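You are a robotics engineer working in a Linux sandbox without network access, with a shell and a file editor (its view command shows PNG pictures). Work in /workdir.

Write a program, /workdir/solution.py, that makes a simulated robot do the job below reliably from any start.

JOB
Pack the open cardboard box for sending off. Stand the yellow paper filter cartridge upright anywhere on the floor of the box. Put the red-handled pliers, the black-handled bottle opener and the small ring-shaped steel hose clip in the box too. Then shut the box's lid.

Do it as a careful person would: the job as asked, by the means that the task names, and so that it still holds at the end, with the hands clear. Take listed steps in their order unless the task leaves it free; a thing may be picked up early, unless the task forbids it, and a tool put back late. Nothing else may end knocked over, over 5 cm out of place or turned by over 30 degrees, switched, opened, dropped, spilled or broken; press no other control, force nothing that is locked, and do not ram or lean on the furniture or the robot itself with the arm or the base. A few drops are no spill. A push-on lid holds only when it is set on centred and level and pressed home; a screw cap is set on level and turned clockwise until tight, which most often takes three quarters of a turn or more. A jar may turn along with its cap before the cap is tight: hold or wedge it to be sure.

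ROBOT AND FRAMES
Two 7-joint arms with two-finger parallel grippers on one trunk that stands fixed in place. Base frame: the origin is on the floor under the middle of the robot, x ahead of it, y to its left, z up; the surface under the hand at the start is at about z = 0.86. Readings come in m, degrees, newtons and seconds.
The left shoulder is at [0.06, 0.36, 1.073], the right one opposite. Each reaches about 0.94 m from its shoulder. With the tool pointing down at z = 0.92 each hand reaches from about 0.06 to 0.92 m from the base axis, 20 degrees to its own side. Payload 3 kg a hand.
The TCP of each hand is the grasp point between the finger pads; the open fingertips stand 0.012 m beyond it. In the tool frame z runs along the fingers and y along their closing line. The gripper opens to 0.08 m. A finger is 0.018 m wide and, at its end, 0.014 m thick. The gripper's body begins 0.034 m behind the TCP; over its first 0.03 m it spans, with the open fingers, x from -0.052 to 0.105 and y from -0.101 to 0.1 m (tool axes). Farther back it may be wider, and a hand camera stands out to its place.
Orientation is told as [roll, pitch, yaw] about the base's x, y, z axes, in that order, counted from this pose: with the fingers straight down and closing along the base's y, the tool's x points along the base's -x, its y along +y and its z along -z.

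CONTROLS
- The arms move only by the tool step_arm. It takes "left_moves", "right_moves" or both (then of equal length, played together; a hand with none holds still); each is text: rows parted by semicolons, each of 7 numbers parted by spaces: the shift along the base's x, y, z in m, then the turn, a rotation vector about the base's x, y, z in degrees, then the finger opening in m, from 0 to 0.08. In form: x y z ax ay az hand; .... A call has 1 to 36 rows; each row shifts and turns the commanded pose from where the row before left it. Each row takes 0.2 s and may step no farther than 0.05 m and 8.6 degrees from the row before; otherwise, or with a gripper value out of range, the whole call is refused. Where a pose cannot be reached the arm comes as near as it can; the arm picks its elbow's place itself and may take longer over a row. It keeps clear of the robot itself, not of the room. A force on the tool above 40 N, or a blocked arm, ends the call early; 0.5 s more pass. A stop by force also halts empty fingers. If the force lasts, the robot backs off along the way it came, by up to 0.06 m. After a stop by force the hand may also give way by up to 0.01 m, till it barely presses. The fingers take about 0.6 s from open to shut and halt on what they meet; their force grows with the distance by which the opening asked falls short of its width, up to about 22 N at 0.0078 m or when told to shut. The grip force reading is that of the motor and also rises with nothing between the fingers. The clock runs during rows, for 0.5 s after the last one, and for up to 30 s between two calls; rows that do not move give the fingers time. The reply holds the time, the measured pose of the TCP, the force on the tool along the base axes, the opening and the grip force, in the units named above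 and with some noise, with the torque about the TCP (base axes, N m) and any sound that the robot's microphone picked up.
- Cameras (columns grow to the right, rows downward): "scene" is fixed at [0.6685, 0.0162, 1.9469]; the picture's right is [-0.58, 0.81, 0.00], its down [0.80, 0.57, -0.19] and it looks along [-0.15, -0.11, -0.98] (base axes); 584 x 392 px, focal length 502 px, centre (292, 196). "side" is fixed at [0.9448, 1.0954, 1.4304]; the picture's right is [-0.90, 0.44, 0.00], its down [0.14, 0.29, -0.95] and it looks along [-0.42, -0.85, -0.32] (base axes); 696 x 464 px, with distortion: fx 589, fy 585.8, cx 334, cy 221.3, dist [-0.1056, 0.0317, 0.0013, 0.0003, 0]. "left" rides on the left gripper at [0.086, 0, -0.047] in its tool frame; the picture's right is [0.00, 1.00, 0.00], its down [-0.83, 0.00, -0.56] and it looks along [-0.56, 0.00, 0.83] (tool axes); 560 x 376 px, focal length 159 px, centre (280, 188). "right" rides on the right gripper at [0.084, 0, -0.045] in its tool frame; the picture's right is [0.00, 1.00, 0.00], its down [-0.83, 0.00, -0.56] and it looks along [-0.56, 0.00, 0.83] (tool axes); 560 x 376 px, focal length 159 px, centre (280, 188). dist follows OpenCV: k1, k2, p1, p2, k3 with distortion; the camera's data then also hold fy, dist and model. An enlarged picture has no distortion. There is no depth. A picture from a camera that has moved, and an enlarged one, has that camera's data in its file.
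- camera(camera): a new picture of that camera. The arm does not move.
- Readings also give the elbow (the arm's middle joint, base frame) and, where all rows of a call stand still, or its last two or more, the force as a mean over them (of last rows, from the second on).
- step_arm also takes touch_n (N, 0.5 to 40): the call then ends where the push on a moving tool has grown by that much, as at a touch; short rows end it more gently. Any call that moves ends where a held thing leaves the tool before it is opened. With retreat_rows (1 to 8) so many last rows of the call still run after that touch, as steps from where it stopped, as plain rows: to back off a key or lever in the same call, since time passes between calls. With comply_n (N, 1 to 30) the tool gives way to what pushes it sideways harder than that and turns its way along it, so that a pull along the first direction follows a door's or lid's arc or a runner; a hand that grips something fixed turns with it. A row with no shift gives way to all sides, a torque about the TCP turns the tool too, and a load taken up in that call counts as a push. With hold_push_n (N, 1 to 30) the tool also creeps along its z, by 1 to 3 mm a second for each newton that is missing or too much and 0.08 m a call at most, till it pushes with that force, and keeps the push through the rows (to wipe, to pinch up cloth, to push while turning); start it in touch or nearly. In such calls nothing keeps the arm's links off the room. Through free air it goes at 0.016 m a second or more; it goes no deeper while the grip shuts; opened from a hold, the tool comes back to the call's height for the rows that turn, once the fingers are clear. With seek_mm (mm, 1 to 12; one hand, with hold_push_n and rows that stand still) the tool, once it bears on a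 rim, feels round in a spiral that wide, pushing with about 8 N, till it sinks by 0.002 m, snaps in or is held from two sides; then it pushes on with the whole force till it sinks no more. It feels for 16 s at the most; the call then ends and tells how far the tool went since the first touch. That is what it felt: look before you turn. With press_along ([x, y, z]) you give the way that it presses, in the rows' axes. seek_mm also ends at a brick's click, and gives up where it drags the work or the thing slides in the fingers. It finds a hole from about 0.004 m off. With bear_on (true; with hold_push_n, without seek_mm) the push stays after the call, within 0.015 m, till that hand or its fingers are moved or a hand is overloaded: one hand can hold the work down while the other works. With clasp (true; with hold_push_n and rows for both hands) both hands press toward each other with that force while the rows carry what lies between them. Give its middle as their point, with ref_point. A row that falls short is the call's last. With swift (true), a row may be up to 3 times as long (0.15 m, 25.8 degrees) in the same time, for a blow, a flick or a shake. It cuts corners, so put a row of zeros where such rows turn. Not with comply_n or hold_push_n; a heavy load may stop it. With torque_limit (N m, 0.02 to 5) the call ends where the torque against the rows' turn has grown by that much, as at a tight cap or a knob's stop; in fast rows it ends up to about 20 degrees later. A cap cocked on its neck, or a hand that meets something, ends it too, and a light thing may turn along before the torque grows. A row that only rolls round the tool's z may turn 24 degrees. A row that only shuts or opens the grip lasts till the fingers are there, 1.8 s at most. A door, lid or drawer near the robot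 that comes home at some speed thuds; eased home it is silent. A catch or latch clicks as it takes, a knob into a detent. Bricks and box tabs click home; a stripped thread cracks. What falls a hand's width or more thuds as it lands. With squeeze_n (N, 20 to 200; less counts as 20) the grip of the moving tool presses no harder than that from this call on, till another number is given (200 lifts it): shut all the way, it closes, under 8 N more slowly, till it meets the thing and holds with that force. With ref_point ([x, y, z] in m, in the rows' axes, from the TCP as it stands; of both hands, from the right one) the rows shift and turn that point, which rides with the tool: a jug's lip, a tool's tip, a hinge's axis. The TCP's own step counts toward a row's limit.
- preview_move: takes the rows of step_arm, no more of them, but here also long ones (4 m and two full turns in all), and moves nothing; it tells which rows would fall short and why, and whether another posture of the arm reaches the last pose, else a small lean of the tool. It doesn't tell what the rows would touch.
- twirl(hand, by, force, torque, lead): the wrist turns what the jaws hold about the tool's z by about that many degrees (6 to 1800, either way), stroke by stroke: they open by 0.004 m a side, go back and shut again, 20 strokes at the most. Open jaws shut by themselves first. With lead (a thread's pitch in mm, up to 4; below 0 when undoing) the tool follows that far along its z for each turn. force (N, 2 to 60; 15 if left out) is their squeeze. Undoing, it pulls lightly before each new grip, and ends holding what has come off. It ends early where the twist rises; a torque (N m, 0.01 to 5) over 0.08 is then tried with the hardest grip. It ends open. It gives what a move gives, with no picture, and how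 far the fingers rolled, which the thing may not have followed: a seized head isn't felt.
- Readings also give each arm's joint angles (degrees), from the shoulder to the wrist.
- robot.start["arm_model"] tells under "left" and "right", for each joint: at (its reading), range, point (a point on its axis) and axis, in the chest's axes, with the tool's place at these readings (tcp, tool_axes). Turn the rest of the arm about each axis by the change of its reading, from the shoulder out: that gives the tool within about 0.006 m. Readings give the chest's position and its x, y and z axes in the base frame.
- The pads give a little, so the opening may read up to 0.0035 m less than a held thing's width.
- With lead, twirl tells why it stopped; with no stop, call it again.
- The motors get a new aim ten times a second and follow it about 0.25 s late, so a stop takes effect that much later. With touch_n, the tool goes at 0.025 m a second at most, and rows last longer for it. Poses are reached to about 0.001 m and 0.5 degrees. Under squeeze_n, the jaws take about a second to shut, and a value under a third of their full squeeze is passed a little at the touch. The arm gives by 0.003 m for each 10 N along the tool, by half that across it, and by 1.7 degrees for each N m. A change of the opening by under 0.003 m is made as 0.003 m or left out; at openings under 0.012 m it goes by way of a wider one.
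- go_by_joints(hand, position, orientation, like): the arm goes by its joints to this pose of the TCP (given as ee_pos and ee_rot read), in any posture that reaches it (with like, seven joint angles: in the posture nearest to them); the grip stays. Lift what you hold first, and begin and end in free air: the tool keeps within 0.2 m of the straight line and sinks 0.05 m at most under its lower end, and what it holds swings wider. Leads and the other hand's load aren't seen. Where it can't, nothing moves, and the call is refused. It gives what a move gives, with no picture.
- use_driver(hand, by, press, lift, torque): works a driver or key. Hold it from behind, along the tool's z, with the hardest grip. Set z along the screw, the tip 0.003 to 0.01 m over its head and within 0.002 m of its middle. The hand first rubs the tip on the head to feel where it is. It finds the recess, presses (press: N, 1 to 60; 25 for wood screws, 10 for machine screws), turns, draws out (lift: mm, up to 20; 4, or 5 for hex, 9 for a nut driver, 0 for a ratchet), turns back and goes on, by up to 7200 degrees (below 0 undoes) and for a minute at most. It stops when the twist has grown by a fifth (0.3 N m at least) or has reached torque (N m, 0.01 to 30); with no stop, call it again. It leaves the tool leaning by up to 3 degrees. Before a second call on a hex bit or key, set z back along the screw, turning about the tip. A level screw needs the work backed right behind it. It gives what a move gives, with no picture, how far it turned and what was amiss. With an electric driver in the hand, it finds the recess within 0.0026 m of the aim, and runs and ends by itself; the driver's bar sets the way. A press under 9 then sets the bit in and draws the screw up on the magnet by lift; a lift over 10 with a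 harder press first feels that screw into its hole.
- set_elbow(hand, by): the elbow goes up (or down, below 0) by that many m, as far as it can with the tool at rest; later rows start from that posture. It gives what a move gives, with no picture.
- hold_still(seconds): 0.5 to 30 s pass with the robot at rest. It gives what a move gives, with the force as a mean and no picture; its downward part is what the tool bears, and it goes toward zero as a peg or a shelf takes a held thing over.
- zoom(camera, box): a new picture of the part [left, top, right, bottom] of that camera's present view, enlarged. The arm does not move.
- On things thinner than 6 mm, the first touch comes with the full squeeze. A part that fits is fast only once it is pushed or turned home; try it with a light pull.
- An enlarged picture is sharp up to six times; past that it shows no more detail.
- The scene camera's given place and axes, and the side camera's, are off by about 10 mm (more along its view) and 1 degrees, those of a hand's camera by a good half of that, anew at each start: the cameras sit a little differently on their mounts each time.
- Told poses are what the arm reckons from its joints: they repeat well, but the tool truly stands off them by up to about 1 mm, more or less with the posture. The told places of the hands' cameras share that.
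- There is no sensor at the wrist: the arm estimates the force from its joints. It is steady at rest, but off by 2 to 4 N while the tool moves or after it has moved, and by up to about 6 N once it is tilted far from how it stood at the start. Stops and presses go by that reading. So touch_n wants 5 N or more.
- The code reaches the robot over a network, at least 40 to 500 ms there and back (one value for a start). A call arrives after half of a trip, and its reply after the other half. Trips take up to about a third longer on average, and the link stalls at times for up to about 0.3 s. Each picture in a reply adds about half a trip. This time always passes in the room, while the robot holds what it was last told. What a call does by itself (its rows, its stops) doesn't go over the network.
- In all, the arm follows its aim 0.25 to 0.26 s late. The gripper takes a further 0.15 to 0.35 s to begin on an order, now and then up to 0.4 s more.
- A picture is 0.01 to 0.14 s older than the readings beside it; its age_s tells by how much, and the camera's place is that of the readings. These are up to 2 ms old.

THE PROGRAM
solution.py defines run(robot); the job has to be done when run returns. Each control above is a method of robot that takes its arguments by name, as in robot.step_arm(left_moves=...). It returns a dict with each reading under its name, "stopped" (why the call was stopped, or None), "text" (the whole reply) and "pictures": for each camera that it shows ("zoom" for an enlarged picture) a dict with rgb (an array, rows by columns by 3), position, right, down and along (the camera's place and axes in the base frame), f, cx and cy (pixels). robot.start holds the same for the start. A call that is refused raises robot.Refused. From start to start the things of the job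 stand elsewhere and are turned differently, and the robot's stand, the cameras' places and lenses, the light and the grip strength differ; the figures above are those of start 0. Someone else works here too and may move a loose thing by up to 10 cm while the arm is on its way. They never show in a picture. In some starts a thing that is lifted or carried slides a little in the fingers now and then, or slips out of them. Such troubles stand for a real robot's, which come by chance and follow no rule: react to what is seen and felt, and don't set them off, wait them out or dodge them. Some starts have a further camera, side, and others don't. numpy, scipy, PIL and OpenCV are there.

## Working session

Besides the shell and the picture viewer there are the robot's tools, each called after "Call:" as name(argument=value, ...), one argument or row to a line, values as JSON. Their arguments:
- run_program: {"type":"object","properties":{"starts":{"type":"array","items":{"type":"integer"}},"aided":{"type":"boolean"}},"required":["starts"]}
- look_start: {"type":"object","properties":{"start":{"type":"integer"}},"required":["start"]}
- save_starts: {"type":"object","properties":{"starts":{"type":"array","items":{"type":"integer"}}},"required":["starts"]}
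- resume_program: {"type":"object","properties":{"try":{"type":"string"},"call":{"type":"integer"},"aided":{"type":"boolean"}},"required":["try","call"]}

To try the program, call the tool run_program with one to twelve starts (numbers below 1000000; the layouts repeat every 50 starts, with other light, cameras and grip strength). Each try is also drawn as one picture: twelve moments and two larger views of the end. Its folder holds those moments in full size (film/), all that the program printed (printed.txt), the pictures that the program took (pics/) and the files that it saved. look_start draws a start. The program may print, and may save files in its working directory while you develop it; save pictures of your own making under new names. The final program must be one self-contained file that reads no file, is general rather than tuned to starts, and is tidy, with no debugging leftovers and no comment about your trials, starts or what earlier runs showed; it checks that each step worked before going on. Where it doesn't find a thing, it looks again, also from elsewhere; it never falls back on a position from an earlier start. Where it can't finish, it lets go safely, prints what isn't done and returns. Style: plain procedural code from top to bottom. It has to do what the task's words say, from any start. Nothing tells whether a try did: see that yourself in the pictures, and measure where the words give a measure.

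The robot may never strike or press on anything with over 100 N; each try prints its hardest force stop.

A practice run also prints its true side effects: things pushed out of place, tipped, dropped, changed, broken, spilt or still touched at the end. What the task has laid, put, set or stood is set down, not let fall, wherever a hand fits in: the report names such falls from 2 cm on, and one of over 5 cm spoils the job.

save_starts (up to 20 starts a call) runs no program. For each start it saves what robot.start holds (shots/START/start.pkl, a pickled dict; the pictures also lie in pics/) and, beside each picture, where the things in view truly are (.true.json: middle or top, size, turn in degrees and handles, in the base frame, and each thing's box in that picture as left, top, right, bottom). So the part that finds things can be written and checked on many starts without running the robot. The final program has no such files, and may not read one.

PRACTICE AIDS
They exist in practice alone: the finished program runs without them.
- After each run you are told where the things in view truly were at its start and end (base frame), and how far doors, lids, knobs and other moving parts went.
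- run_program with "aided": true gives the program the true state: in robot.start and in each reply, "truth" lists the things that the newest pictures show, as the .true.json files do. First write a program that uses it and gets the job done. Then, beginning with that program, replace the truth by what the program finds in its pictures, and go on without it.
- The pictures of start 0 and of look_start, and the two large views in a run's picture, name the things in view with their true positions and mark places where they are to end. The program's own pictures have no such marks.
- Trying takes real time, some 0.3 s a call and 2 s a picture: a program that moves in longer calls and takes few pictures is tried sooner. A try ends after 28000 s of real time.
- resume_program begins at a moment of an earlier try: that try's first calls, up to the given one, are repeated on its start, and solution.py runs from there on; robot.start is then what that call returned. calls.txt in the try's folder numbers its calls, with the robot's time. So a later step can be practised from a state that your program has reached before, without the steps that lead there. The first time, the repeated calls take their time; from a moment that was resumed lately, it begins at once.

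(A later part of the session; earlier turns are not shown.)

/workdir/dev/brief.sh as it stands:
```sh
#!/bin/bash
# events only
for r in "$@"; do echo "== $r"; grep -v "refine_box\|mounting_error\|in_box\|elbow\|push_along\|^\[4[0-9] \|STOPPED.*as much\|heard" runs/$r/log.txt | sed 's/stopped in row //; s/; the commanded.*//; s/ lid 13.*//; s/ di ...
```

Call:
run_program(
  starts=[52,53,55,57,59,61,62,63,67,68],
  aided=true,
)

```text
start 52: the program ran to its end; ended at 414 s after 267 calls; force stops 0; side effects: none; picture: runs/024_start52/film.png
truly, at the start (base frame, m): new filter element middle [0.479, 0.069, 0.885], turned 36.0 degrees; cardboard box top [0.576, -0.176, 0.862], turned 94.0 degrees; pliers middle [0.496, 0.298, 0.868], turned -138.0 degrees; bottle opener middle [0.66, 0.134, 0.872], turned 137.0 degrees; hose clip middle [0.668, 0.023, 0.866], turned 94.0 degrees; cardboard box lid middle [0.46, -0.185, 0.977], turned to 130.1 degrees (shut 0.0, open 170.0); cardboard box tuck flap middle [0.422, -0.19, 1.048], turned to 59.0 degrees (shut 0.0, open 100.0); cardboard box middle [0.576, -0.176, 0.891], turned 94.0 degrees; cardboard box front flap middle [0.649, -0.17, 0.89], turned to 0.0 degrees (shut 0.0, open 88.0); breaker bar head middle [0.776, 0.111, 0.866], turned to -0.0 degrees (shut 0.0, open 90.0); parts tray middle [0.75, 0.335, 0.87], turned -94.0 degrees; long extension bar middle [0.785, 0.054, 0.866], turned -174.0 degrees; breaker bar middle [0.775, 0.046, 0.867], turned 89.0 degrees; medium extension bar middle [0.795, 0.075, 0.866], turned 163.0 degrees
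truly, at the end (base frame, m): new filter element middle [0.558, -0.239, 0.887], turned -22.0 degrees; cardboard box top [0.576, -0.176, 0.862], turned 94.0 degrees; pliers middle [0.578, -0.178, 0.87], turned -53.0 degrees; bottle opener middle [0.599, -0.131, 0.876], turned -60.0 degrees; hose clip middle [0.585, -0.153, 0.882], turned -44.0 degrees; cardboard box lid middle [0.574, -0.176, 0.924], turned to -0.0 degrees (shut 0.0, open 170.0)
truly, parts that move: cardboard box lid turns from 0 (shut) to 170 (open) degrees: 130.1 at the start, -0 to 130.3 on the way, -0 at the end; cardboard box tuck flap turns from 0 (shut) to 100 (open) degrees: 59 at the start, 59 to 100 on the way, 100 at the end; cardboard box front flap turns from 0 (shut) to 88 (open) degrees: 0 at the start, 0 to 0 on the way, 0 at the end; breaker bar head turns from 0 (shut) to 90 (open) degrees: -0 at the start, -0 to -0 on the way, -0 at the end; ratchet drive square turns from 0 (shut) to 360 (open) degrees: -0 at the start, -0 to -0 on the way, -0 at the end; bit ratchet drive socket turns from 0 (shut) to 360 (open) degrees: 0 at the start, 0 to 0 on the way, 0 at the end; ratchet reversing dial turns from -25 (shut) to 25 (open) degrees: 25 at the start, 25 to 25 on the way, 25 at the end
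The box is packed and shut.

start 53: the program ran to its end; ended at 454 s after 305 calls; force stops 0; side effects: none; picture: runs/024_start53/film.png
truly, at the start (base frame, m): new filter element middle [0.526, 0.067, 0.885], turned -115.0 degrees; cardboard box top [0.527, -0.339, 0.862], turned 149.0 degrees; pliers middle [0.544, 0.389, 0.868], turned 75.0 degrees; bottle opener middle [0.628, 0.289, 0.872], turned -85.0 degrees; hose clip middle [0.619, 0.151, 0.866], turned 108.0 degrees; cardboard box lid middle [0.468, -0.439, 0.977], turned to 130.1 degrees (shut 0.0, open 170.0); cardboard box tuck flap middle [0.45, -0.474, 1.048], turned to 59.0 degrees (shut 0.0, open 100.0); cardboard box front flap middle [0.564, -0.276, 0.89], turned to 0.0 degrees (shut 0.0, open 88.0); cardboard box middle [0.527, -0.339, 0.891], turned 149.0 degrees; long extension bar middle [0.785, 0.104, 0.866], turned -174.0 degrees; breaker bar middle [0.775, 0.096, 0.867], turned 89.0 degrees; medium extension bar middle [0.795, 0.125, 0.866], turned 163.0 degrees; ratchet middle [0.804, 0.119, 0.871], turned -89.0 degrees; 13 mm socket middle [0.82, 0.17, 0.873], turned -82.0 degrees; 12 mm socket middle [0.821, 0.152, 0.873], turned -65.0 degrees; 11 mm socket middle [0.821, 0.136, 0.873], turned -55.0 degrees
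truly, at the end (base frame, m): new filter element middle [0.46, -0.328, 0.887], turned -172.0 degrees; cardboard box top [0.527, -0.339, 0.862], turned 149.0 degrees; pliers middle [0.536, -0.328, 0.87], turned 120.0 degrees; bottle opener middle [0.578, -0.335, 0.876], turned 129.0 degrees; hose clip middle [0.543, -0.368, 0.882], turned 7.0 degrees; cardboard box lid middle [0.526, -0.341, 0.924], turned to -0.0 degrees (shut 0.0, open 170.0)
truly, parts that move: cardboard box lid turns from 0 (shut) to 170 (open) degrees: 130.1 at the start, -0 to 130.2 on the way, -0 at the end; cardboard box tuck flap turns from 0 (shut) to 100 (open) degrees: 59 at the start, 59 to 100 on the way, 100 at the end; cardboard box front flap turns from 0 (shut) to 88 (open) degrees: 0 at the start, 0 to 0 on the way, 0 at the end; ratchet drive square turns from 0 (shut) to 360 (open) degrees: -0 at the start, -0 to -0 on the way, -0 at the end; breaker bar head turns from 0 (shut) to 90 (open) degrees: -0 at the start, -0 to -0 on the way, -0 at the end; bit ratchet drive socket turns from 0 (shut) to 360 (open) degrees: 0 at the start, 0 to 0 on the way, 0 at the end
The box is packed and shut.

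start 55: the program ran to its end; ended at 567 s after 373 calls; force stops 0; side effects: none; picture: runs/024_start55/film.png
truly, at the start (base frame, m): new filter element middle [0.459, -0.083, 0.885], turned 56.0 degrees; cardboard box top [0.593, -0.3, 0.862], turned -104.0 degrees; pliers middle [0.542, 0.471, 0.868], turned -35.0 degrees; bottle opener middle [0.529, 0.088, 0.872], turned -79.0 degrees; hose clip middle [0.668, -0.104, 0.866], turned 73.0 degrees; cardboard box lid middle [0.706, -0.328, 0.977], turned to 130.1 degrees (shut 0.0, open 170.0); cardboard box front flap middle [0.522, -0.282, 0.89], turned to 0.0 degrees (shut 0.0, open 88.0); cardboard box tuck flap middle [0.744, -0.336, 1.048], turned to 59.0 degrees (shut 0.0, open 100.0); cardboard box middle [0.593, -0.3, 0.891], turned -104.0 degrees
truly, at the end (base frame, m): new filter element middle [0.6, -0.363, 0.887], turned -43.0 degrees; cardboard box top [0.593, -0.3, 0.862], turned -104.0 degrees; pliers middle [0.59, -0.299, 0.87], turned -133.0 degrees; bottle opener middle [0.576, -0.246, 0.876], turned -125.0 degrees; hose clip middle [0.612, -0.28, 0.88], turned 177.0 degrees; cardboard box lid middle [0.595, -0.3, 0.924], turned to -0.0 degrees (shut 0.0, open 170.0)
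truly, parts that move: cardboard box lid turns from 0 (shut) to 170 (open) degrees: 130.1 at the start, -0 to 130.1 on the way, -0 at the end; cardboard box front flap turns from 0 (shut) to 88 (open) degrees: 0 at the start, 0 to 0 on the way, -0 at the end; cardboard box tuck flap turns from 0 (shut) to 100 (open) degrees: 59 at the start, 59 to 100 on the way, 100 at the end; breaker bar head turns from 0 (shut) to 90 (open) degrees: -0 at the start, -0 to -0 on the way, -0 at the end; ratchet drive square turns from 0 (shut) to 360 (open) degrees: -0 at the start, -0 to -0 on the way, -0 at the end; bit ratchet drive socket turns from 0 (shut) to 360 (open) degrees: 0 at the start, 0 to 0 on the way, 0 at the end
The box is packed and shut.

start 57: the program ran to its end; ended at 474 s after 304 calls; force stops 0; side effects: none; picture: runs/024_start57/film.png
truly, at the start (base frame, m): new filter element middle [0.546, 0.138, 0.885], turned -108.0 degrees; cardboard box top [0.597, -0.27, 0.862], turned -4.0 degrees; pliers middle [0.49, 0.357, 0.868], turned 108.0 degrees; bottle opener middle [0.592, 0.383, 0.872], turned 84.0 degrees; hose clip middle [0.657, 0.187, 0.866], turned 105.0 degrees; cardboard box lid middle [0.605, -0.154, 0.977], turned to 130.1 degrees (shut 0.0, open 170.0); cardboard box tuck flap middle [0.607, -0.115, 1.048], turned to 59.0 degrees (shut 0.0, open 100.0); cardboard box front flap middle [0.592, -0.343, 0.89], turned to 0.0 degrees (shut 0.0, open 88.0); cardboard box middle [0.597, -0.27, 0.891], turned -4.0 degrees; breaker bar middle [0.775, 0.146, 0.867], turned 89.0 degrees; long extension bar middle [0.785, 0.154, 0.866], turned -174.0 degrees; medium extension bar middle [0.795, 0.175, 0.866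], turned 163.0 degrees; ratchet middle [0.804, 0.169, 0.871], turned -89.0 degrees; socket tin middle [0.798, 0.15, 0.869], turned -90.0 degrees; short extension bar middle [0.793, 0.093, 0.867], turned 4.0 degrees; 11 mm socket middle [0.821, 0.186, 0.873], turned -55.0 degrees
truly, at the end (base frame, m): new filter element middle [0.539, -0.244, 0.887], turned -111.0 degrees; cardboard box top [0.597, -0.27, 0.862], turned -4.0 degrees; pliers middle [0.596, -0.272, 0.87], turned -152.0 degrees; bottle opener middle [0.637, -0.301, 0.878], turned -162.0 degrees; hose clip middle [0.62, -0.253, 0.881], turned -152.0 degrees; cardboard box lid middle [0.597, -0.268, 0.924], turned to -0.0 degrees (shut 0.0, open 170.0)
truly, parts that move: cardboard box lid turns from 0 (shut) to 170 (open) degrees: 130.1 at the start, -0 to 130.2 on the way, -0 at the end; cardboard box tuck flap turns from 0 (shut) to 100 (open) degrees: 59 at the start, 59 to 100 on the way, 100 at the end; cardboard box front flap turns from 0 (shut) to 88 (open) degrees: 0 at the start, 0 to 0 on the way, -0 at the end; ratchet drive square turns from 0 (shut) to 360 (open) degrees: -0 at the start, -0 to -0 on the way, -0 at the end; breaker bar head turns from 0 (shut) to 90 (open) degrees: -0 at the start, -0 to -0 on the way, -0 at the end; bit ratchet drive socket turns from 0 (shut) to 360 (open) degrees: 0 at the start, 0 to 0 on the way, 0 at the end
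The box is packed and shut.

start 59: the program ran to its end; ended at 557 s after 379 calls; force stops 0; side effects: pliers was let fall 2 cm into its place; picture: runs/024_start59/film.png
truly, at the start (base frame, m): new filter element middle [0.704, -0.096, 0.885], turned -176.0 degrees; cardboard box top [0.596, -0.276, 0.862], turned 15.0 degrees; pliers middle [0.65, 0.399, 0.868], turned 100.0 degrees; bottle opener middle [0.708, 0.133, 0.872], turned 169.0 degrees; hose clip middle [0.551, -0.118, 0.866], turned -7.0 degrees; cardboard box lid middle [0.567, -0.163, 0.977], turned to 130.1 degrees (shut 0.0, open 170.0); cardboard box tuck flap middle [0.555, -0.126, 1.048], turned to 59.0 degrees (shut 0.0, open 100.0); cardboard box front flap middle [0.614, -0.347, 0.89], turned to 0.0 degrees (shut 0.0, open 88.0); cardboard box middle [0.596, -0.276, 0.891], turned 15.0 degrees
truly, at the end (base frame, m): new filter element middle [0.53, -0.269, 0.887], turned 52.0 degrees; pliers middle [0.598, -0.277, 0.87], turned -133.0 degrees; bottle opener middle [0.646, -0.29, 0.876], turned -142.0 degrees; hose clip middle [0.628, -0.284, 0.884], turned -4.0 degrees; cardboard box lid middle [0.596, -0.274, 0.924], turned to -0.0 degrees (shut 0.0, open 170.0)
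truly, parts that move: cardboard box lid turns from 0 (shut) to 170 (open) degrees: 130.1 at the start, -0 to 130.4 on the way, -0 at the end; cardboard box tuck flap turns from 0 (shut) to 100 (open) degrees: 59 at the start, 59 to 100 on the way, 100 at the end; cardboard box front flap turns from 0 (shut) to 88 (open) degrees: 0 at the start, 0 to 0 on the way, 0 at the end; breaker bar head turns from 0 (shut) to 90 (open) degrees: -0 at the start, -0 to -0 on the way, -0 at the end; ratchet drive square turns from 0 (shut) to 360 (open) degrees: -0 at the start, -0 to -0 on the way, -0 at the end; ratchet reversing dial turns from -25 (shut) to 25 (open) degrees: 25 at the start, 25 to 25 on the way, 25 at the end; bit ratchet drive socket turns from 0 (shut) to 360 (open) degrees: 0 at the start, 0 to 0 on the way, 0 at the end
The box is packed and shut.

start 61: the program ran to its end; ended at 417 s after 244 calls; force stops 0; side effects: pliers was let fall 2 cm into its place; picture: runs/024_start61/film.png
truly, at the start (base frame, m): new filter element middle [0.616, 0.071, 0.885], turned 54.0 degrees; cardboard box top [0.55, -0.18, 0.862], turned -77.0 degrees; pliers middle [0.567, 0.359, 0.868], turned 162.0 degrees; bottle opener middle [0.669, 0.232, 0.872], turned 145.0 degrees; hose clip middle [0.698, 0.021, 0.866], turned -38.0 degrees; cardboard box lid middle [0.663, -0.153, 0.977], turned to 130.1 degrees (shut 0.0, open 170.0); cardboard box tuck flap middle [0.7, -0.142, 1.048], turned to 59.0 degrees (shut 0.0, open 100.0); cardboard box front flap middle [0.479, -0.197, 0.89], turned to -0.0 degrees (shut 0.0, open 88.0); cardboard box middle [0.55, -0.18, 0.891], turned -77.0 degrees
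truly, at the end (base frame, m): new filter element middle [0.557, -0.117, 0.887], turned 8.0 degrees; cardboard box top [0.55, -0.18, 0.862], turned -77.0 degrees; pliers middle [0.548, -0.179, 0.87], turned 136.0 degrees; bottle opener middle [0.527, -0.221, 0.876], turned 124.0 degrees; hose clip middle [0.562, -0.206, 0.882], turned 88.0 degrees; cardboard box lid middle [0.552, -0.18, 0.924], turned to -0.0 degrees (shut 0.0, open 170.0)
truly, parts that move: cardboard box lid turns from 0 (shut) to 170 (open) degrees: 130.1 at the start, -0 to 130.3 on the way, -0 at the end; cardboard box tuck flap turns from 0 (shut) to 100 (open) degrees: 59 at the start, 59 to 100 on the way, 100 at the end; cardboard box front flap turns from 0 (shut) to 88 (open) degrees: -0 at the start, -0 to -0 on the way, 0 at the end; breaker bar head turns from 0 (shut) to 90 (open) degrees: -0 at the start, -0 to -0 on the way, -0 at the end; ratchet drive square turns from 0 (shut) to 360 (open) degrees: -0 at the start, -0 to -0 on the way, -0 at the end; bit ratchet drive socket turns from 0 (shut) to 360 (open) degrees: 0 at the start, 0 to 0 on the way, 0 at the end
The box is packed and shut.

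start 62: the program ran to its end; ended at 570 s after 323 calls; force stops 0; side effects: pliers was let fall 2 cm into its place; picture: runs/024_start62/film.png
truly, at the start (base frame, m): new filter element middle [0.447, 0.176, 0.885], turned 180.0 degrees; cardboard box top [0.628, -0.067, 0.862], turned 89.0 degrees; pliers middle [0.503, 0.406, 0.868], turned -103.0 degrees; bottle opener middle [0.632, 0.132, 0.872], turned -48.0 degrees; hose clip middle [0.484, -0.005, 0.866], turned 138.0 degrees; cardboard box lid middle [0.512, -0.066, 0.977], turned to 130.1 degrees (shut 0.0, open 170.0); cardboard box tuck flap middle [0.473, -0.067, 1.048], turned to 59.0 degrees (shut 0.0, open 100.0); cardboard box middle [0.628, -0.067, 0.891], turned 89.0 degrees; cardboard box front flap middle [0.701, -0.068, 0.89], turned to 0.0 degrees (shut 0.0, open 88.0)
truly, at the end (base frame, m): new filter element middle [0.606, -0.003, 0.887], turned 38.0 degrees; cardboard box top [0.628, -0.067, 0.862], turned 89.0 degrees; pliers middle [0.643, -0.072, 0.87], turned 59.0 degrees; bottle opener middle [0.659, -0.104, 0.876], turned 68.0 degrees; hose clip middle [0.622, -0.097, 0.882], turned -77.0 degrees; cardboard box lid middle [0.626, -0.067, 0.924], turned to -0.0 degrees (shut 0.0, open 170.0)
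truly, parts that move: cardboard box lid turns from 0 (shut) to 170 (open) degrees: 130.1 at the start, -0 to 130.2 on the way, -0 at the end; cardboard box tuck flap turns from 0 (shut) to 100 (open) degrees: 59 at the start, 59 to 100 on the way, 100 at the end; cardboard box front flap turns from 0 (shut) to 88 (open) degrees: 0 at the start, 0 to 0 on the way, -0 at the end; ratchet drive square turns from 0 (shut) to 360 (open) degrees: -0 at the start, -0 to -0 on the way, -0 at the end; breaker bar head turns from 0 (shut) to 90 (open) degrees: -0 at the start, -0 to -0 on the way, -0 at the end; bit ratchet drive socket turns from 0 (shut) to 360 (open) degrees: 0 at the start, 0 to 0 on the way, 0 at the end
The box is packed and shut.

start 63: the program ran to its end; ended at 507 s after 326 calls; force stops 0; side effects: pliers was let fall 2 cm into its place; picture: runs/024_start63/film.png
truly, at the start (base frame, m): new filter element middle [0.543, 0.268, 0.885], turned 72.0 degrees; cardboard box top [0.567, -0.247, 0.862], turned 36.0 degrees; pliers middle [0.469, 0.222, 0.868], turned 86.0 degrees; bottle opener middle [0.672, 0.07, 0.872], turned 172.0 degrees; hose clip middle [0.535, 0.104, 0.866], turned -13.0 degrees; cardboard box lid middle [0.498, -0.153, 0.977], turned to 130.1 degrees (shut 0.0, open 170.0); cardboard box tuck flap middle [0.474, -0.123, 1.048], turned to 59.0 degrees (shut 0.0, open 100.0); cardboard box front flap middle [0.61, -0.306, 0.89], turned to 0.0 degrees (shut 0.0, open 88.0); cardboard box middle [0.567, -0.247, 0.891], turned 36.0 degrees; parts tray middle [0.75, 0.335, 0.87], turned -94.0 degrees; breaker bar head middle [0.776, 0.111, 0.866], turned to -0.0 degrees (shut 0.0, open 90.0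)
truly, at the end (base frame, m): new filter element middle [0.505, -0.267, 0.887], turned -108.0 degrees; cardboard box top [0.567, -0.247, 0.862], turned 36.0 degrees; pliers middle [0.568, -0.25, 0.87], turned -113.0 degrees; bottle opener middle [0.618, -0.245, 0.878], turned -118.0 degrees; hose clip middle [0.581, -0.219, 0.878], turned 177.0 degrees; cardboard box lid middle [0.566, -0.246, 0.924], turned to -0.0 degrees (shut 0.0, open 170.0)
truly, parts that move: cardboard box lid turns from 0 (shut) to 170 (open) degrees: 130.1 at the start, -0 to 130.2 on the way, -0 at the end; cardboard box tuck flap turns from 0 (shut) to 100 (open) degrees: 59 at the start, 59 to 100 on the way, 100 at the end; cardboard box front flap turns from 0 (shut) to 88 (open) degrees: 0 at the start, 0 to 0 on the way, -0 at the end; breaker bar head turns from 0 (shut) to 90 (open) degrees: -0 at the start, -0 to -0 on the way, -0 at the end; ratchet drive square turns from 0 (shut) to 360 (open) degrees: -0 at the start, -0 to -0 on the way, -0 at the end; ratchet reversing dial turns from -25 (shut) to 25 (open) degrees: 25 at the start, 25 to 25 on the way, 25 at the end; bit ratchet drive socket turns from 0 (shut) to 360 (open) degrees: 0 at the start, 0 to 0 on the way, 0 at the end
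The box is packed and shut.

start 67: the program ran to its end; ended at 501 s after 285 calls; force stops 0; side effects: none; picture: runs/024_start67/film.png
truly, at the start (base frame, m): new filter element middle [0.431, 0.099, 0.885], turned 133.0 degrees; cardboard box top [0.502, -0.289, 0.862], turned 56.0 degrees; pliers middle [0.446, 0.235, 0.868], turned 75.0 degrees; bottle opener middle [0.626, 0.249, 0.872], turned 172.0 degrees; hose clip middle [0.635, 0.046, 0.866], turned 120.0 degrees; cardboard box lid middle [0.406, -0.224, 0.977], turned to 130.1 degrees (shut 0.0, open 170.0); cardboard box tuck flap middle [0.373, -0.203, 1.048], turned to 59.0 degrees (shut 0.0, open 100.0); cardboard box front flap middle [0.562, -0.33, 0.89], turned to 0.0 degrees (shut 0.0, open 88.0); breaker bar head middle [0.726, 0.161, 0.866], turned to -0.0 degrees (shut 0.0, open 90.0); breaker bar middle [0.725, 0.096, 0.867], turned 89.0 degrees; cardboard box middle [0.502, -0.289, 0.891], turned 56.0 degrees; long extension bar middle [0.735, 0.104, 0.866], turned -174.0 degrees; ratchet middle [0.754, 0.119, 0.871], turned -89.0 degrees; medium extension bar middle [0.745, 0.125, 0.866], turned 163.0 degrees; socket tin lid middle [0.813, 0.1, 0.896], turned to 129.0 degrees (shut 0.0, open 129.0); 11 mm socket middle [0.771, 0.136, 0.873], turned -55.0 degrees
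truly, at the end (base frame, m): new filter element middle [0.446, -0.327, 0.887], turned 36.0 degrees; cardboard box top [0.502, -0.289, 0.862], turned 56.0 degrees; pliers middle [0.502, -0.29, 0.87], turned -94.0 degrees; bottle opener middle [0.549, -0.273, 0.876], turned -105.0 degrees; hose clip middle [0.504, -0.258, 0.88], turned -51.0 degrees; cardboard box lid middle [0.501, -0.288, 0.924], turned to -0.0 degrees (shut 0.0, open 170.0); cardboard box tuck flap middle [0.554, -0.327, 0.905], turned to 100.0 degrees (shut 0.0, open 100.0)
truly, parts that move: cardboard box lid turns from 0 (shut) to 170 (open) degrees: 130.1 at the start, -0 to 130.2 on the way, -0 at the end; cardboard box tuck flap turns from 0 (shut) to 100 (open) degrees: 59 at the start, 59 to 100 on the way, 100 at the end; cardboard box front flap turns from 0 (shut) to 88 (open) degrees: 0 at the start, 0 to 0 on the way, -0 at the end; breaker bar head turns from 0 (shut) to 90 (open) degrees: -0 at the start, -0 to -0 on the way, -0 at the end; socket tin lid turns from 0 (shut) to 129 (open) degrees: 129 at the start, 129 to 129 on the way, 129 at the end; ratchet drive square turns from 0 (shut) to 360 (open) degrees: -0 at the start, -0 to -0 on the way, -0 at the end; ratchet reversing dial turns from -25 (shut) to 25 (open) degrees: 25 at the start, 25 to 25 on the way, 25 at the end; bit ratchet drive socket turns from 0 (shut) to 360 (open) degrees: 0 at the start, 0 to 0 on the way, 0 at the end
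The box is packed and shut.

start 68: the program ran to its end; ended at 494 s after 287 calls; force stops 0; side effects: pliers was let fall 2 cm into its place; picture: runs/024_start68/film.png
truly, at the start (base frame, m): new filter element middle [0.52, 0.115, 0.885], turned 103.0 degrees; cardboard box top [0.587, -0.125, 0.862], turned 36.0 degrees; pliers middle [0.587, 0.322, 0.868], turned 12.0 degrees; bottle opener middle [0.714, 0.226, 0.872], turned -13.0 degrees; hose clip middle [0.586, 0.047, 0.866], turned 74.0 degrees; cardboard box lid middle [0.518, -0.031, 0.977], turned to 130.1 degrees (shut 0.0, open 170.0); cardboard box tuck flap middle [0.494, -0.001, 1.048], turned to 59.0 degrees (shut 0.0, open 100.0); cardboard box front flap middle [0.63, -0.184, 0.89], turned to 0.0 degrees (shut 0.0, open 88.0); cardboard box middle [0.587, -0.125, 0.891], turned 36.0 degrees; parts tray middle [0.8, 0.385, 0.87], turned -94.0 degrees; breaker bar head middle [0.826, 0.161, 0.866], turned to -0.0 degrees (shut 0.0, open 90.0); long extension bar middle [0.835, 0.104, 0.866], turned -174.0 degrees; 13 mm socket middle [0.87, 0.17, 0.873], turned -82.0 degrees; medium extension bar middle [0.845, 0.125, 0.866], turned 163.0 degrees; breaker bar middle [0.825, 0.096, 0.867], turned 89.0 degrees; 12 mm socket middle [0.871, 0.152, 0.873], turned -65.0 degrees
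truly, at the end (base frame, m): new filter element middle [0.526, -0.141, 0.887], turned -52.0 degrees; cardboard box top [0.587, -0.125, 0.862], turned 36.0 degrees; pliers middle [0.587, -0.127, 0.87], turned -113.0 degrees; bottle opener middle [0.634, -0.129, 0.876], turned -123.0 degrees; hose clip middle [0.609, -0.122, 0.88], turned 18.0 degrees; cardboard box lid middle [0.586, -0.123, 0.924], turned to -0.0 degrees (shut 0.0, open 170.0)
truly, parts that move: cardboard box lid turns from 0 (shut) to 170 (open) degrees: 130.1 at the start, -0 to 130.1 on the way, -0 at the end; cardboard box tuck flap turns from 0 (shut) to 100 (open) degrees: 59 at the start, 59 to 100 on the way, 100 at the end; cardboard box front flap turns from 0 (shut) to 88 (open) degrees: 0 at the start, 0 to 0 on the way, 0 at the end; breaker bar head turns from 0 (shut) to 90 (open) degrees: -0 at the start, -0 to -0 on the way, -0 at the end; ratchet drive square turns from 0 (shut) to 360 (open) degrees: -0 at the start, -0 to -0 on the way, -0 at the end; ratchet reversing dial turns from -25 (shut) to 25 (open) degrees: 25 at the start, 25 to 25 on the way, 25 at the end; bit ratchet drive socket turns from 0 (shut) to 360 (open) degrees: 0 at the start, 0 to 0 on the way, 0 at the end
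The box is packed and shut.
```

```bash
cd /workdir && awk 'length>120{print FILENAME":"FNR": "length": "$0}' src/*.py | cut -c1-200; grep -c . runs/024_*/printed.txt; dev/brief.sh 024_start59 024_start55 | head -70
```

```text
src/c_finding.py:78: 121: PLIERS_HEAD = [[(0.016, 0.0135, 0.005), (0.037, 0.006, 0.005)], [(0.045, 0, 0.012), (0.07, 0, 0.012), (0.084, 0, 0.006)]]
src/c_finding.py:194: 126:         free &= stroke_distance(placed(inverse(thing_frame(thing)), spots.reshape(-1, 3)), bright).reshape(free.shape) > 0.006
src/c_finding.py:200: 124:     now, before = (blur(plan_view(view, np.log(view['rgb'] + np.float32(20)), floor_area(box), FLOOR + 0.016, CELL)[0], 0.7)
src/c_finding.py:217: 122:     patches = [dict(band, at=at, score=min(score, 1.0)) for at, score in (strongest(sign, area, FLOOR) for sign in signs)]
src/c_finding.py:239: 130:         points = np.vstack([points[depth > 0], points[i] + (points[j] - points[i]) * (depth[i] / (depth[i] - depth[j]))[:, None]])
src/c_finding.py:241: 124:         cv2.fillConvexPoly(mask, cv2.convexHull(np.round(project(pic, points) * 16).astype(np.int32)), value, cv2.LINE_8, 4)
src/d_room.py:101: 126:         parts = [block((-0.08, -0.01), (-0.021, 0.021), height, 0.007), block((-0.01, 0.012), (-0.016, 0.016), height, 0.007),
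src/d_room.py:159: 122:             apart = np.hypot(np.maximum(aside, 0), np.maximum(beyond[2], 0)) + np.minimum(np.maximum(aside, beyond[2]), 0)
src/e_plans.py:29: 125:          'clip': [make_grip(0, 0.015, 0.045, 0.2 * (abs(pitch) > 30), 0, pitch) for pitch in (0, 28, -28, 31, -31, 42, -42)]}
src/e_plans.py:70: 128:     least = gap(moved(pick['pose'], [block((-0.009, 0.009), pick['opening'] * np.array([-0.5, 0.5]), (-0.034, 0.012))]), points)
src/e_plans.py:93: 144:             cost = grip['cost'] + spin_cost + 0.3 * flatten * (beyond > HOVER) + max(strain(world, hand, way[key]) for key in ('hover', 'pose'))
src/e_plans.py:94: 131:             options += [(cost + narrow, dict(way, opening=min(width + play, OPEN))) for play, narrow in ((0.034, 0), (0.016, 0.4))]
src/e_plans.py:134: 137:         spots = [(side * slot_x, slot_y - nearer, yaw, 0.025 if name == 'clip' else 0.022, side * slot_roll) for nearer in (0, stray / 2)
src/e_plans.py:169: 122:         mine = min(arm_gap(world, hand, shifted(pose, rise * Z), grip['width'] + 0.02, points) for rise in (0, 0.05, 0.1))
src/f_moves.py:35: 125:     yaw, lying = (bearing(axes[:, 2]) * tipped, tipped) if held['name'] == 'filter' else (bearing(axes[:, 0]), held['lying'])
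src/f_moves.py:41: 128:     if holding(world, hand) and ('left the tool' in stopped or opening_of(world, hand) < held['grip']['width'] - 0.6 * SQUEEZE):
src/g_survey.py:17: 128:              'shoulder': {}, 'lens': {}, 'mounting': dict.fromkeys(SIDE, np.zeros(6)), 'gains': dict.fromkeys(SIDE, np.ones(3))}
src/g_survey.py:21: 124:         world['lens'][hand] = dict(pic, mount=compose(inverse(tool_pose(world, hand)), (pic['position'], camera_axes(pic))))
src/g_survey.py:43: 128:         error, count = mounting_error([pics for pics, _ in views], (0.33, 0.95, *sorted([-0.3 * SIDE[hand], 0.6 * SIDE[hand]])))
src/g_survey.py:176: 121:     """Take a match for the thing if it is good enough. A filter that has fallen over points away from where it stood."""
src/h_job.py:25: 123:         world['room'] = None if plan['direct'] else room_map(look_from(world, hand, (0.55, 0.07 * SIDE[hand], 1.27, 0))[0])
src/h_job.py:109: 128:     packed = [name for name, thing in world['things'].items() if is_inside(thing) and not (name == 'filter' and thing['lying'])]
src/h_job.py:189: 123:     push_along(world, [behind_edge(lid) + 0.015 * Y] + [behind_edge(a) for a in spaced(lid, 100, 3)], 0.01 * Y, touch_n=15)
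src/h_job.py:205: 125:     points = [behind_edge(lid) + 0.015 * Y] + [behind_edge(a) for a in spaced(lid, 85, 3)] if lid > 85 else [on_lid(lid + 6)]
runs/024_start52/printed.txt:1
runs/024_start53/printed.txt:1
runs/024_start55/printed.txt:1
runs/024_start57/printed.txt:1
runs/024_start59/printed.txt:1
runs/024_start61/printed.txt:1
runs/024_start62/printed.txt:1
runs/024_start63/printed.txt:1
runs/024_start67/printed.txt:1
runs/024_start68/printed.txt:1
== 024_start59
[65 107s] close_look filter 0.96 err [ 0.8 -3.5] 0 tilt 0
[68 110s] close_look filter 0.94 err [ 0.8 -3.4] 0 tilt 0
[68 110s] approach filter left False cost 2.4 lean 38 open 0.078
[73 116s]   held filter off [-4  1  1] yaw -0 tilt 0 op 0.0438 F 35.5 z 0.962
[75 120s]   held filter off [-4  0  1] yaw -0 tilt 0 op 0.0438 F 35.1 z 0.969
[79 124s]   held filter off [-4  0  1] yaw -0 tilt 1 op 0.0438 F 35.2 z 0.911
[81 125s]   held filter off [-4  1  1] yaw -0 tilt 0 op 0.0438 F 34.9 z 0.898
[85 129s] release 
[90 144s] close_look filter 0.97 err [-0.9  1.7] -0 tilt 0
[93 146s] close_look filter 0.98 err [-0.3  1. ] -0 tilt 0
[93 146s] approach filter right True cost 0.4 lean 25 open 0.078
[113 177s] release f[-63  25  25]/36/t0
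[128 193s] close_look pliers 0.91 err [1.9 1.6] -0 tilt 1
[131 196s] close_look pliers 0.45 err [4.8 4.9] -6 tilt 1
[136 205s] on_bench pliers 0.95 err [-0.3  2.9] 0 tilt 1
[146 214s] close_look pliers 0.91 err [0.5 2.7] 0 tilt 1
[149 217s] close_look pliers 0.89 err [1.5 1.9] 0 tilt 1
[149 217s] approach pliers left False cost 3.1 lean 0 open 0.080
[167 241s] release f[-63  25  25]/36/t0
[172 253s] close_look pliers 0.92 err [-0.8  2.1] 0 tilt 1
[175 256s] close_look pliers 0.87 err [-1.6  2.3] 0 tilt 1
[175 256s] approach pliers right True cost 1.7 lean 0 open 0.080
[195 286s] release f[-62  24  25]/38/t0 p[ 6 -7  8]/-147/t1
[211 303s] close_look opener 0.67 err [-0.6  0.7] -2 tilt 0
[214 306s] close_look opener 0.75 err [-0.7  0.3] -3 tilt 0
[214 306s] approach opener left False cost 3.1 lean 0 open 0.055
[231 325s] release f[-62  24  25]/38/t0 p[ 6 -7  8]/-147/t1
[237 340s] close_look opener 0.83 err [-0.4 -0.1] 0 tilt 0
[240 342s] close_look opener 0.82 err [-1.1  0.6] 0 tilt 0
[240 342s] approach opener right True cost 1.6 lean 0 open 0.055
[260 369s] release f[-62  24  25]/38/t0 p[ 6 -7  8]/-147/t1 o[ 45 -26  16]/-158/t31
[276 391s] close_look clip 0.72 err [0.3 1.3] 18 tilt 0
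[279 395s] close_look clip 0.36 err [0.3 3. ] -3 tilt 0
[279 395s] approach clip left False cost 2.5 lean 28 open 0.079
[296 420s] release f[-62  24  25]/38/t0 p[ 6 -7  8]/-147/t1 o[ 45 -26  16]/-158/t31
[301 436s] close_look clip 0.77 err [-0.4 -1.7] 9 tilt 0
[304 440s] close_look clip 0.70 err [-0.1 -2.6] -2 tilt 0
[304 440s] approach clip right True cost 0.7 lean 0 open 0.079
[324 469s] release f[-62  24  25]/38/t0 p[ 6 -7  8]/-147/t1 o[ 44 -25  14]/-156/t21 c[ 31 -10  22]/-109/t17
[377 553s] PRINT The box is packed and shut.
[379 557s] END f[-63  23  25]/38/t0 p[ 5 -8  8]/-147/t1 o[ 44 -25  14]/-156/t21 c[ 30 -10  22]/-108/t17 lid -0.0 flap 100.0 f
== 024_start55
[56 101s] close_look filter 0.94 err [-1.1  0.4] -0 tilt 0
[59 104s] close_look filter 0.95 err [-1.2 -0.1] -0 tilt 0
[59 104s] approach filter right True cost 0.3 lean 0 open 0.078
[77 130s] release f[59 22 25]/61/t0
[92 148s] close_look pliers 0.93 err [ 0.4 -0.7] 0 tilt 1
[95 151s] close_look pliers 0.91 err [ 0.4 -0.5] 0 tilt 1
[95 151s] approach pliers left False cost 3.1 lean 0 open 0.080
[102 161s] STOPPED 7 (left hand): the held thing left the tool
[102 161s]   held pliers off [-18  83 -70] yaw -9 tilt 179 op 0.0382 F 0.0 z 0.944
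[102 161s] PRINT the pliers slipped out of the fingers
[105 164s] on_bench pliers 0.70 err [-15.1  -9.4] -0 tilt 179
[115 179s] close_look pliers 0.94 err [-13.1  -8.9] 0 tilt 179
[118 182s] close_look pliers 0.93 err [-12.9  -8.8] 0 tilt 179
[118 182s] approach pliers left False cost 4.6 lean 0 open 0.080
[123 189s]   held pliers off [ 0 16  0] yaw -0 tilt 179 op 0.0483 F 38.2 z 0.944
[125 192s] STOPPED 11 (left hand): the held thing left the tool
[125 192s]   held pliers off [-20  21 -70] yaw -2 tilt 179 op 0.0384 F 0.2 z 0.944
[125 192s] PRINT the pliers slipped out of the fingers
[128 196s] on_bench pliers 0.75 err [-15.3  -4.2] 0 tilt 179
[138 206s] close_look pliers 0.93 err [ 26.  -26.4] -17 tilt 179
[148 218s] close_look pliers 0.84 err [ -7.7 -13.1] -1 tilt 179
[158 229s] close_look pliers 0.93 err [ -9. -13.] -0 tilt 179
[161 232s] close_look pliers 0.90 err [ -9.1 -13.1] -0 tilt 179
[161 232s] approach pliers left False cost 7.6 lean 0 open 0.080
[166 239s]   held pliers off [ 0 16  0] yaw 0 tilt 178 op 0.0483 F 37.3 z 0.943
[168 245s]   held pliers off [-1 17 -1] yaw 1 tilt 179 op 0.0483 F 37.0 z 0.943
[170 246s]   held pliers off [-2 17  0] yaw 1 tilt 179 op 0.0483 F 38.2 z 0.943
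```

```bash
cd /workdir && dev/brief.sh 024_start55 | sed -n '20,70p'; for r in runs/024_*; do echo $r $(grep PRINT $r/log.txt | sed 's/.*PRINT //' | tr '\n' ';'); done
```

```text
[128 196s] on_bench pliers 0.75 err [-15.3  -4.2] 0 tilt 179
[138 206s] close_look pliers 0.93 err [ 26.  -26.4] -17 tilt 179
[148 218s] close_look pliers 0.84 err [ -7.7 -13.1] -1 tilt 179
[158 229s] close_look pliers 0.93 err [ -9. -13.] -0 tilt 179
[161 232s] close_look pliers 0.90 err [ -9.1 -13.1] -0 tilt 179
[161 232s] approach pliers left False cost 7.6 lean 0 open 0.080
[166 239s]   held pliers off [ 0 16  0] yaw 0 tilt 178 op 0.0483 F 37.3 z 0.943
[168 245s]   held pliers off [-1 17 -1] yaw 1 tilt 179 op 0.0483 F 37.0 z 0.943
[170 246s]   held pliers off [-2 17  0] yaw 1 tilt 179 op 0.0483 F 38.2 z 0.943
[172 249s]   held pliers off [-2 17 -1] yaw 0 tilt 179 op 0.0483 F 37.9 z 0.886
[174 251s]   held pliers off [-1 17  0] yaw 1 tilt 179 op 0.0483 F 37.8 z 0.874
[178 256s] release f[59 22 25]/61/t0
[183 268s] close_look pliers 0.91 err [-17.7  -2.4] -1 tilt 179
[186 271s] close_look pliers 0.89 err [-17.   -2.6] -0 tilt 179
[186 271s] approach pliers right True cost 1.6 lean 0 open 0.080
[191 278s] STOPPED 5 (right hand): the held thing left the tool
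[191 278s]   held pliers off [ -1  13 -58] yaw -2 tilt 179 op 0.0391 F 0.1 z 0.931
[191 278s] PRINT the pliers slipped out of the fingers
[198 289s] on_bench pliers 0.81 err [-16.7   1.3] 1 tilt 179
[203 301s] close_look pliers 0.92 err [-16.5  -1.7] 0 tilt 179
[206 304s] close_look pliers 0.89 err [-16.3  -1.5] 0 tilt 179
[206 304s] approach pliers right True cost 1.6 lean 0 open 0.080
[211 311s] STOPPED 5 (right hand): the held thing left the tool
[211 311s]   held pliers off [  1  19 -56] yaw -0 tilt 179 op 0.0391 F 0.2 z 0.930
[211 311s] PRINT the pliers slipped out of the fingers
[218 323s] on_bench pliers 0.80 err [-16.9   1.4] 0 tilt 179
[223 335s] close_look pliers 0.91 err [-17.1  -2. ] 0 tilt 179
[226 338s] close_look pliers 0.90 err [-17.1  -1. ] 0 tilt 179
[226 338s] approach pliers right True cost 1.6 lean 0 open 0.080
[231 344s]   held pliers off [-2 15 -1] yaw -0 tilt 179 op 0.0481 F 38.2 z 0.945
[233 351s]   held pliers off [-3 16 -4] yaw -0 tilt 176 op 0.0478 F 37.1 z 0.997
[236 353s]   held pliers off [-3 15 -3] yaw -1 tilt 175 op 0.0478 F 37.9 z 0.968
[238 356s]   held pliers off [-3 15 -4] yaw -1 tilt 176 op 0.0478 F 36.9 z 0.910
[240 358s]   held pliers off [-3 15 -4] yaw -1 tilt 175 op 0.0478 F 36.9 z 0.896
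[244 362s] release f[59 22 25]/61/t0 p[4 4 8]/-29/t179
[250 371s] close_look opener 0.67 err [-1.2 -2.5] -1 tilt 0
[253 374s] close_look opener 0.67 err [-1.4 -2.4] -0 tilt 0
[253 374s] approach opener right True cost 1.6 lean 0 open 0.055
[258 380s] STOPPED 5 (right hand): the held thing left the tool
[258 380s]   held opener off [  9   3 -68] yaw -2 tilt 18 op 0.0106 F 0.8 z 0.943
[258 380s] PRINT the opener slipped out of the fingers
[265 392s] on_bench opener 0.62 err [1.2 0.2] -1 tilt 18
[270 403s] close_look opener 0.68 err [-2.5 -2.1] 3 tilt 18
[273 406s] close_look opener 0.71 err [-2.2 -2.8] 3 tilt 18
[273 406s] approach opener right True cost 1.6 lean 0 open 0.055
[280 418s]   held opener off [-7 -1 -1] yaw -0 tilt 24 op 0.0184 F 38.2 z 0.999
[283 420s]   held opener off [-8 -1  0] yaw -1 tilt 24 op 0.0184 F 38.0 z 0.967
[285 424s]   held opener off [-8 -1  0] yaw -1 tilt 24 op 0.0184 F 38.0 z 0.910
[287 426s]   held opener off [-8  0  0] yaw -1 tilt 24 op 0.0184 F 37.8 z 0.897
[291 430s] release f[59 22 25]/61/t0 p[4 4 8]/-29/t179 o[-47 -29  14]/-21/t38
[297 443s] close_look clip 0.83 err [-0.7 -1.6] 7 tilt 0
runs/024_start52 The box is packed and shut.;
runs/024_start53 the pliers slipped out of the fingers;The box is packed and shut.;
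runs/024_start55 the pliers slipped out of the fingers;the pliers slipped out of the fingers;the pliers slipped out of the fingers;the pliers slipped out of the fingers;the opener slipped out of the fingers;The box is packed and shut.;
runs/024_start57 The box is packed and shut.;
runs/024_start59 The box is packed and shut.;
runs/024_start61 The box is packed and shut.;
runs/024_start62 the clip slipped out of the fingers;The box is packed and shut.;
runs/024_start63 the pliers slipped out of the fingers;The box is packed and shut.;
runs/024_start67 there is no room for the pliers in the box;The box is packed and shut.;
runs/024_start68 The box is packed and shut.;
```

View /workdir/runs/024_start55/film.png

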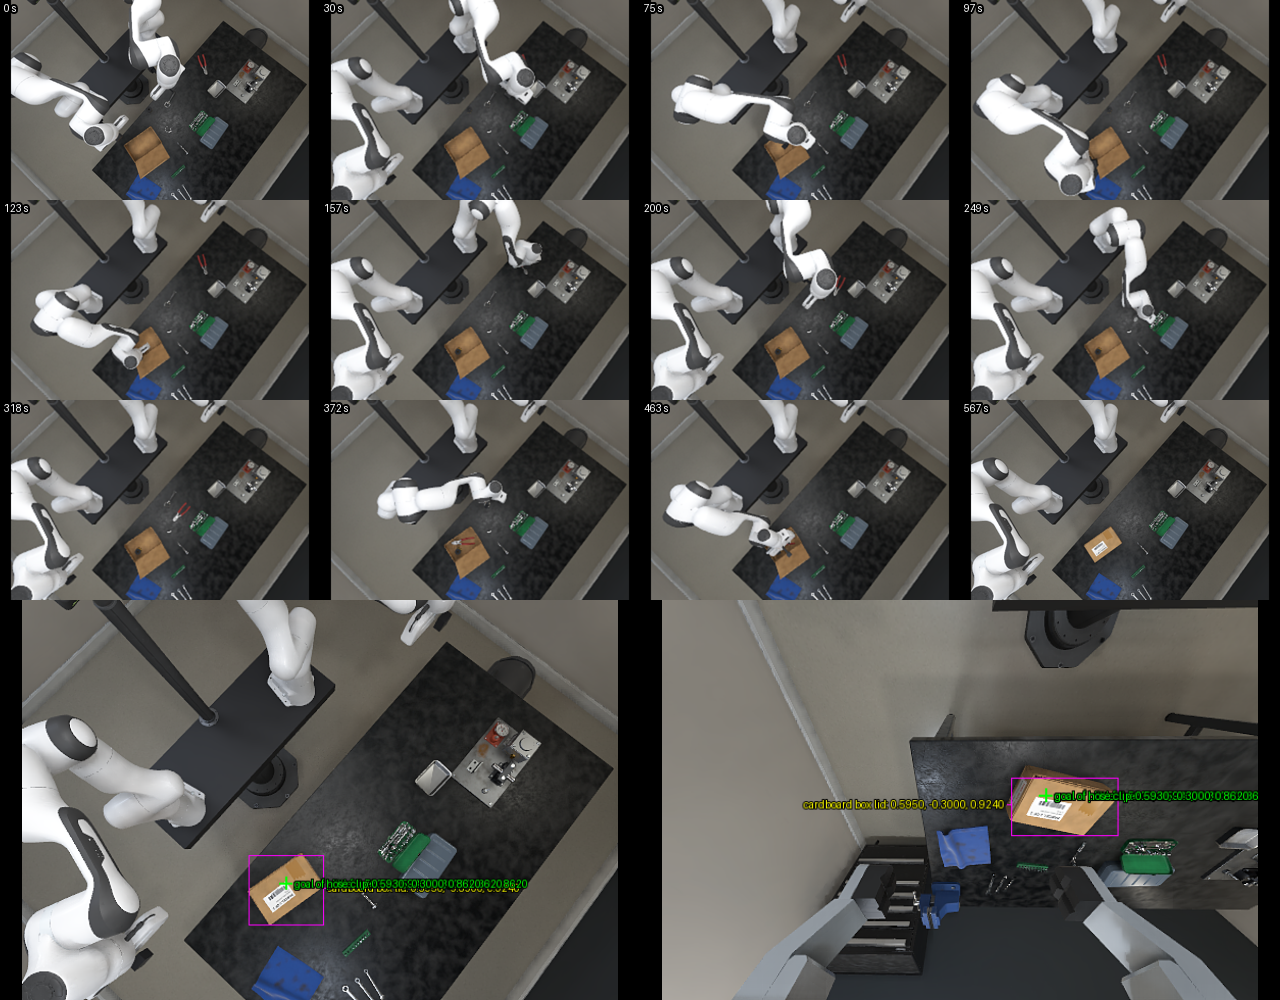

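```bash
cd /workdir && dev/brief.sh 024_start67 | sed -n '1,45p'; grep -n "refine_box" runs/024_start67/log.txt | cut -c1-150 | head
```

```text
== 024_start67
[56 108s] close_look filter 0.98 err [0.4 0.8] -0 tilt 0
[59 111s] close_look filter 0.99 err [ 0.9 -0.5] -0 tilt 0
[59 111s] approach filter right True cost 0.3 lean 25 open 0.078
[79 145s] release f[-63  25  25]/-20/t0
[85 155s] close_look pliers 0.92 err [0.6 0.4] -0 tilt 1
[88 158s] close_look pliers 0.89 err [0.1 0.4] 0 tilt 1
[88 158s] approach pliers right True cost 3.8 lean 0 open 0.080
[98 181s] PRINT there is no room for the pliers in the box
[112 209s] release f[-63  25  25]/-20/t0
[115 212s] close_look pliers 0.93 err [0.6 0.1] 0 tilt 1
[118 215s] close_look pliers 0.89 err [0.9 0.3] 0 tilt 1
[118 215s] approach pliers right True cost 3.9 lean 0 open 0.080
[138 250s] release f[-63  25  25]/-20/t0 p[ 3 -7  8]/-150/t1
[154 272s] close_look opener 0.75 err [-2.2 -0.4] -2 tilt 0
[157 276s] close_look opener 0.82 err [-2.5 -1. ] -2 tilt 0
[157 276s] approach opener left False cost 3.5 lean 0 open 0.055
[174 300s] release f[-63  25  25]/-20/t0 p[ 3 -7  8]/-150/t1
[179 312s] close_look opener 0.80 err [-0.4 -0.8] -1 tilt 0
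[182 316s] close_look opener 0.80 err [-0.9  0.3] -0 tilt 0
[182 316s] approach opener right True cost 2.0 lean 0 open 0.055
[200 340s] release f[-63  25  25]/-20/t0 p[ 3 -7  8]/-150/t1 o[ 40 -30  14]/-161/t21
[206 356s] close_look clip 0.84 err [ 0.5 -0.7] 9 tilt 0
[209 360s] close_look clip 0.82 err [ 0.7 -0.8] -2 tilt 0
[209 360s] approach clip right True cost 1.5 lean 28 open 0.079
[214 368s]   held clip off [0 5 0] yaw -0 tilt 1 op 0.0481 F 30.5 z 0.944
[216 376s]   held clip off [0 5 0] yaw -0 tilt 1 op 0.0481 F 29.8 z 1.001
[219 379s]   held clip off [0 5 0] yaw -0 tilt 1 op 0.0481 F 30.2 z 0.970
[221 382s]   held clip off [0 5 0] yaw -0 tilt 1 op 0.0481 F 29.7 z 0.913
[223 384s]   held clip off [1 5 1] yaw -0 tilt 1 op 0.0481 F 29.8 z 0.900
[227 389s] release f[-63  25  25]/-20/t0 p[ 3 -7  8]/-150/t1 o[ 40 -30  14]/-161/t21 c[32 14 18]/162/t14
[282 496s] PRINT The box is packed and shut.
[285 501s] END f[-63  25  25]/-20/t0 p[ 3 -7  8]/-150/t1 o[ 40 -30  14]/-161/t21 c[32 14 18]/163/t14 lid -0.0 flap 100.0 fron
3:[46 51s] refine_box box 0.950 lid 129.8 flap 60 err [0.9 1.5] -0.4 true lid 130.1 flap 59.0 front 0.0 at 0.502 -0.289 56.0
9:[53 88s] refine_box box 0.953 lid 129.5 flap 58 err [0.7 0.8] -0.3 true lid 130.1 flap 59.0 front 0.0 at 0.502 -0.289 56.0
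13:[69 132s] refine_box box 0.975 lid 129.5 flap 58 err [0.9 1.3] -0.2 true lid 130.1 flap 59.0 front 0.0 at 0.502 -0.289 56.0
15:[82 148s] refine_box box 0.975 lid 129.5 flap 58 err [0.3 0.7] -0.4 true lid 130.2 flap 59.0 front -0.0 at 0.502 -0.289 56.0
20:[98 181s] refine_box box 0.962 lid 129.5 flap 58 err [-0.1  1.3] -0.8 true lid 130.2 flap 59.0 front -0.0 at 0.502 -0.289 56.0
26:[128 238s] refine_box box 0.967 lid 129.5 flap 58 err [0.1 1.2] -0.8 true lid 130.2 flap 59.0 front -0.0 at 0.502 -0.289 56.0
28:[141 255s] refine_box box 0.975 lid 129.5 flap 58 err [0.4 0.7] -0.3 true lid 130.2 flap 59.0 front 0.0 at 0.502 -0.289 56.0
39:[190 328s] refine_box box 0.967 lid 129.5 flap 58 err [0.6 1.1] 0.3 true lid 130.2 flap 59.0 front 0.0 at 0.502 -0.289 56.0
41:[203 343s] refine_box box 0.972 lid 129.5 flap 58 err [0.4 0.8] -0.4 true lid 130.2 flap 59.0 front -0.0 at 0.502 -0.289 56.0
50:[217 376s] refine_box box 0.972 lid 129.5 flap 58 err [0.4 2.4] -0.5 true lid 130.2 flap 59.0 front -0.0 at 0.502 -0.289 56.0
```

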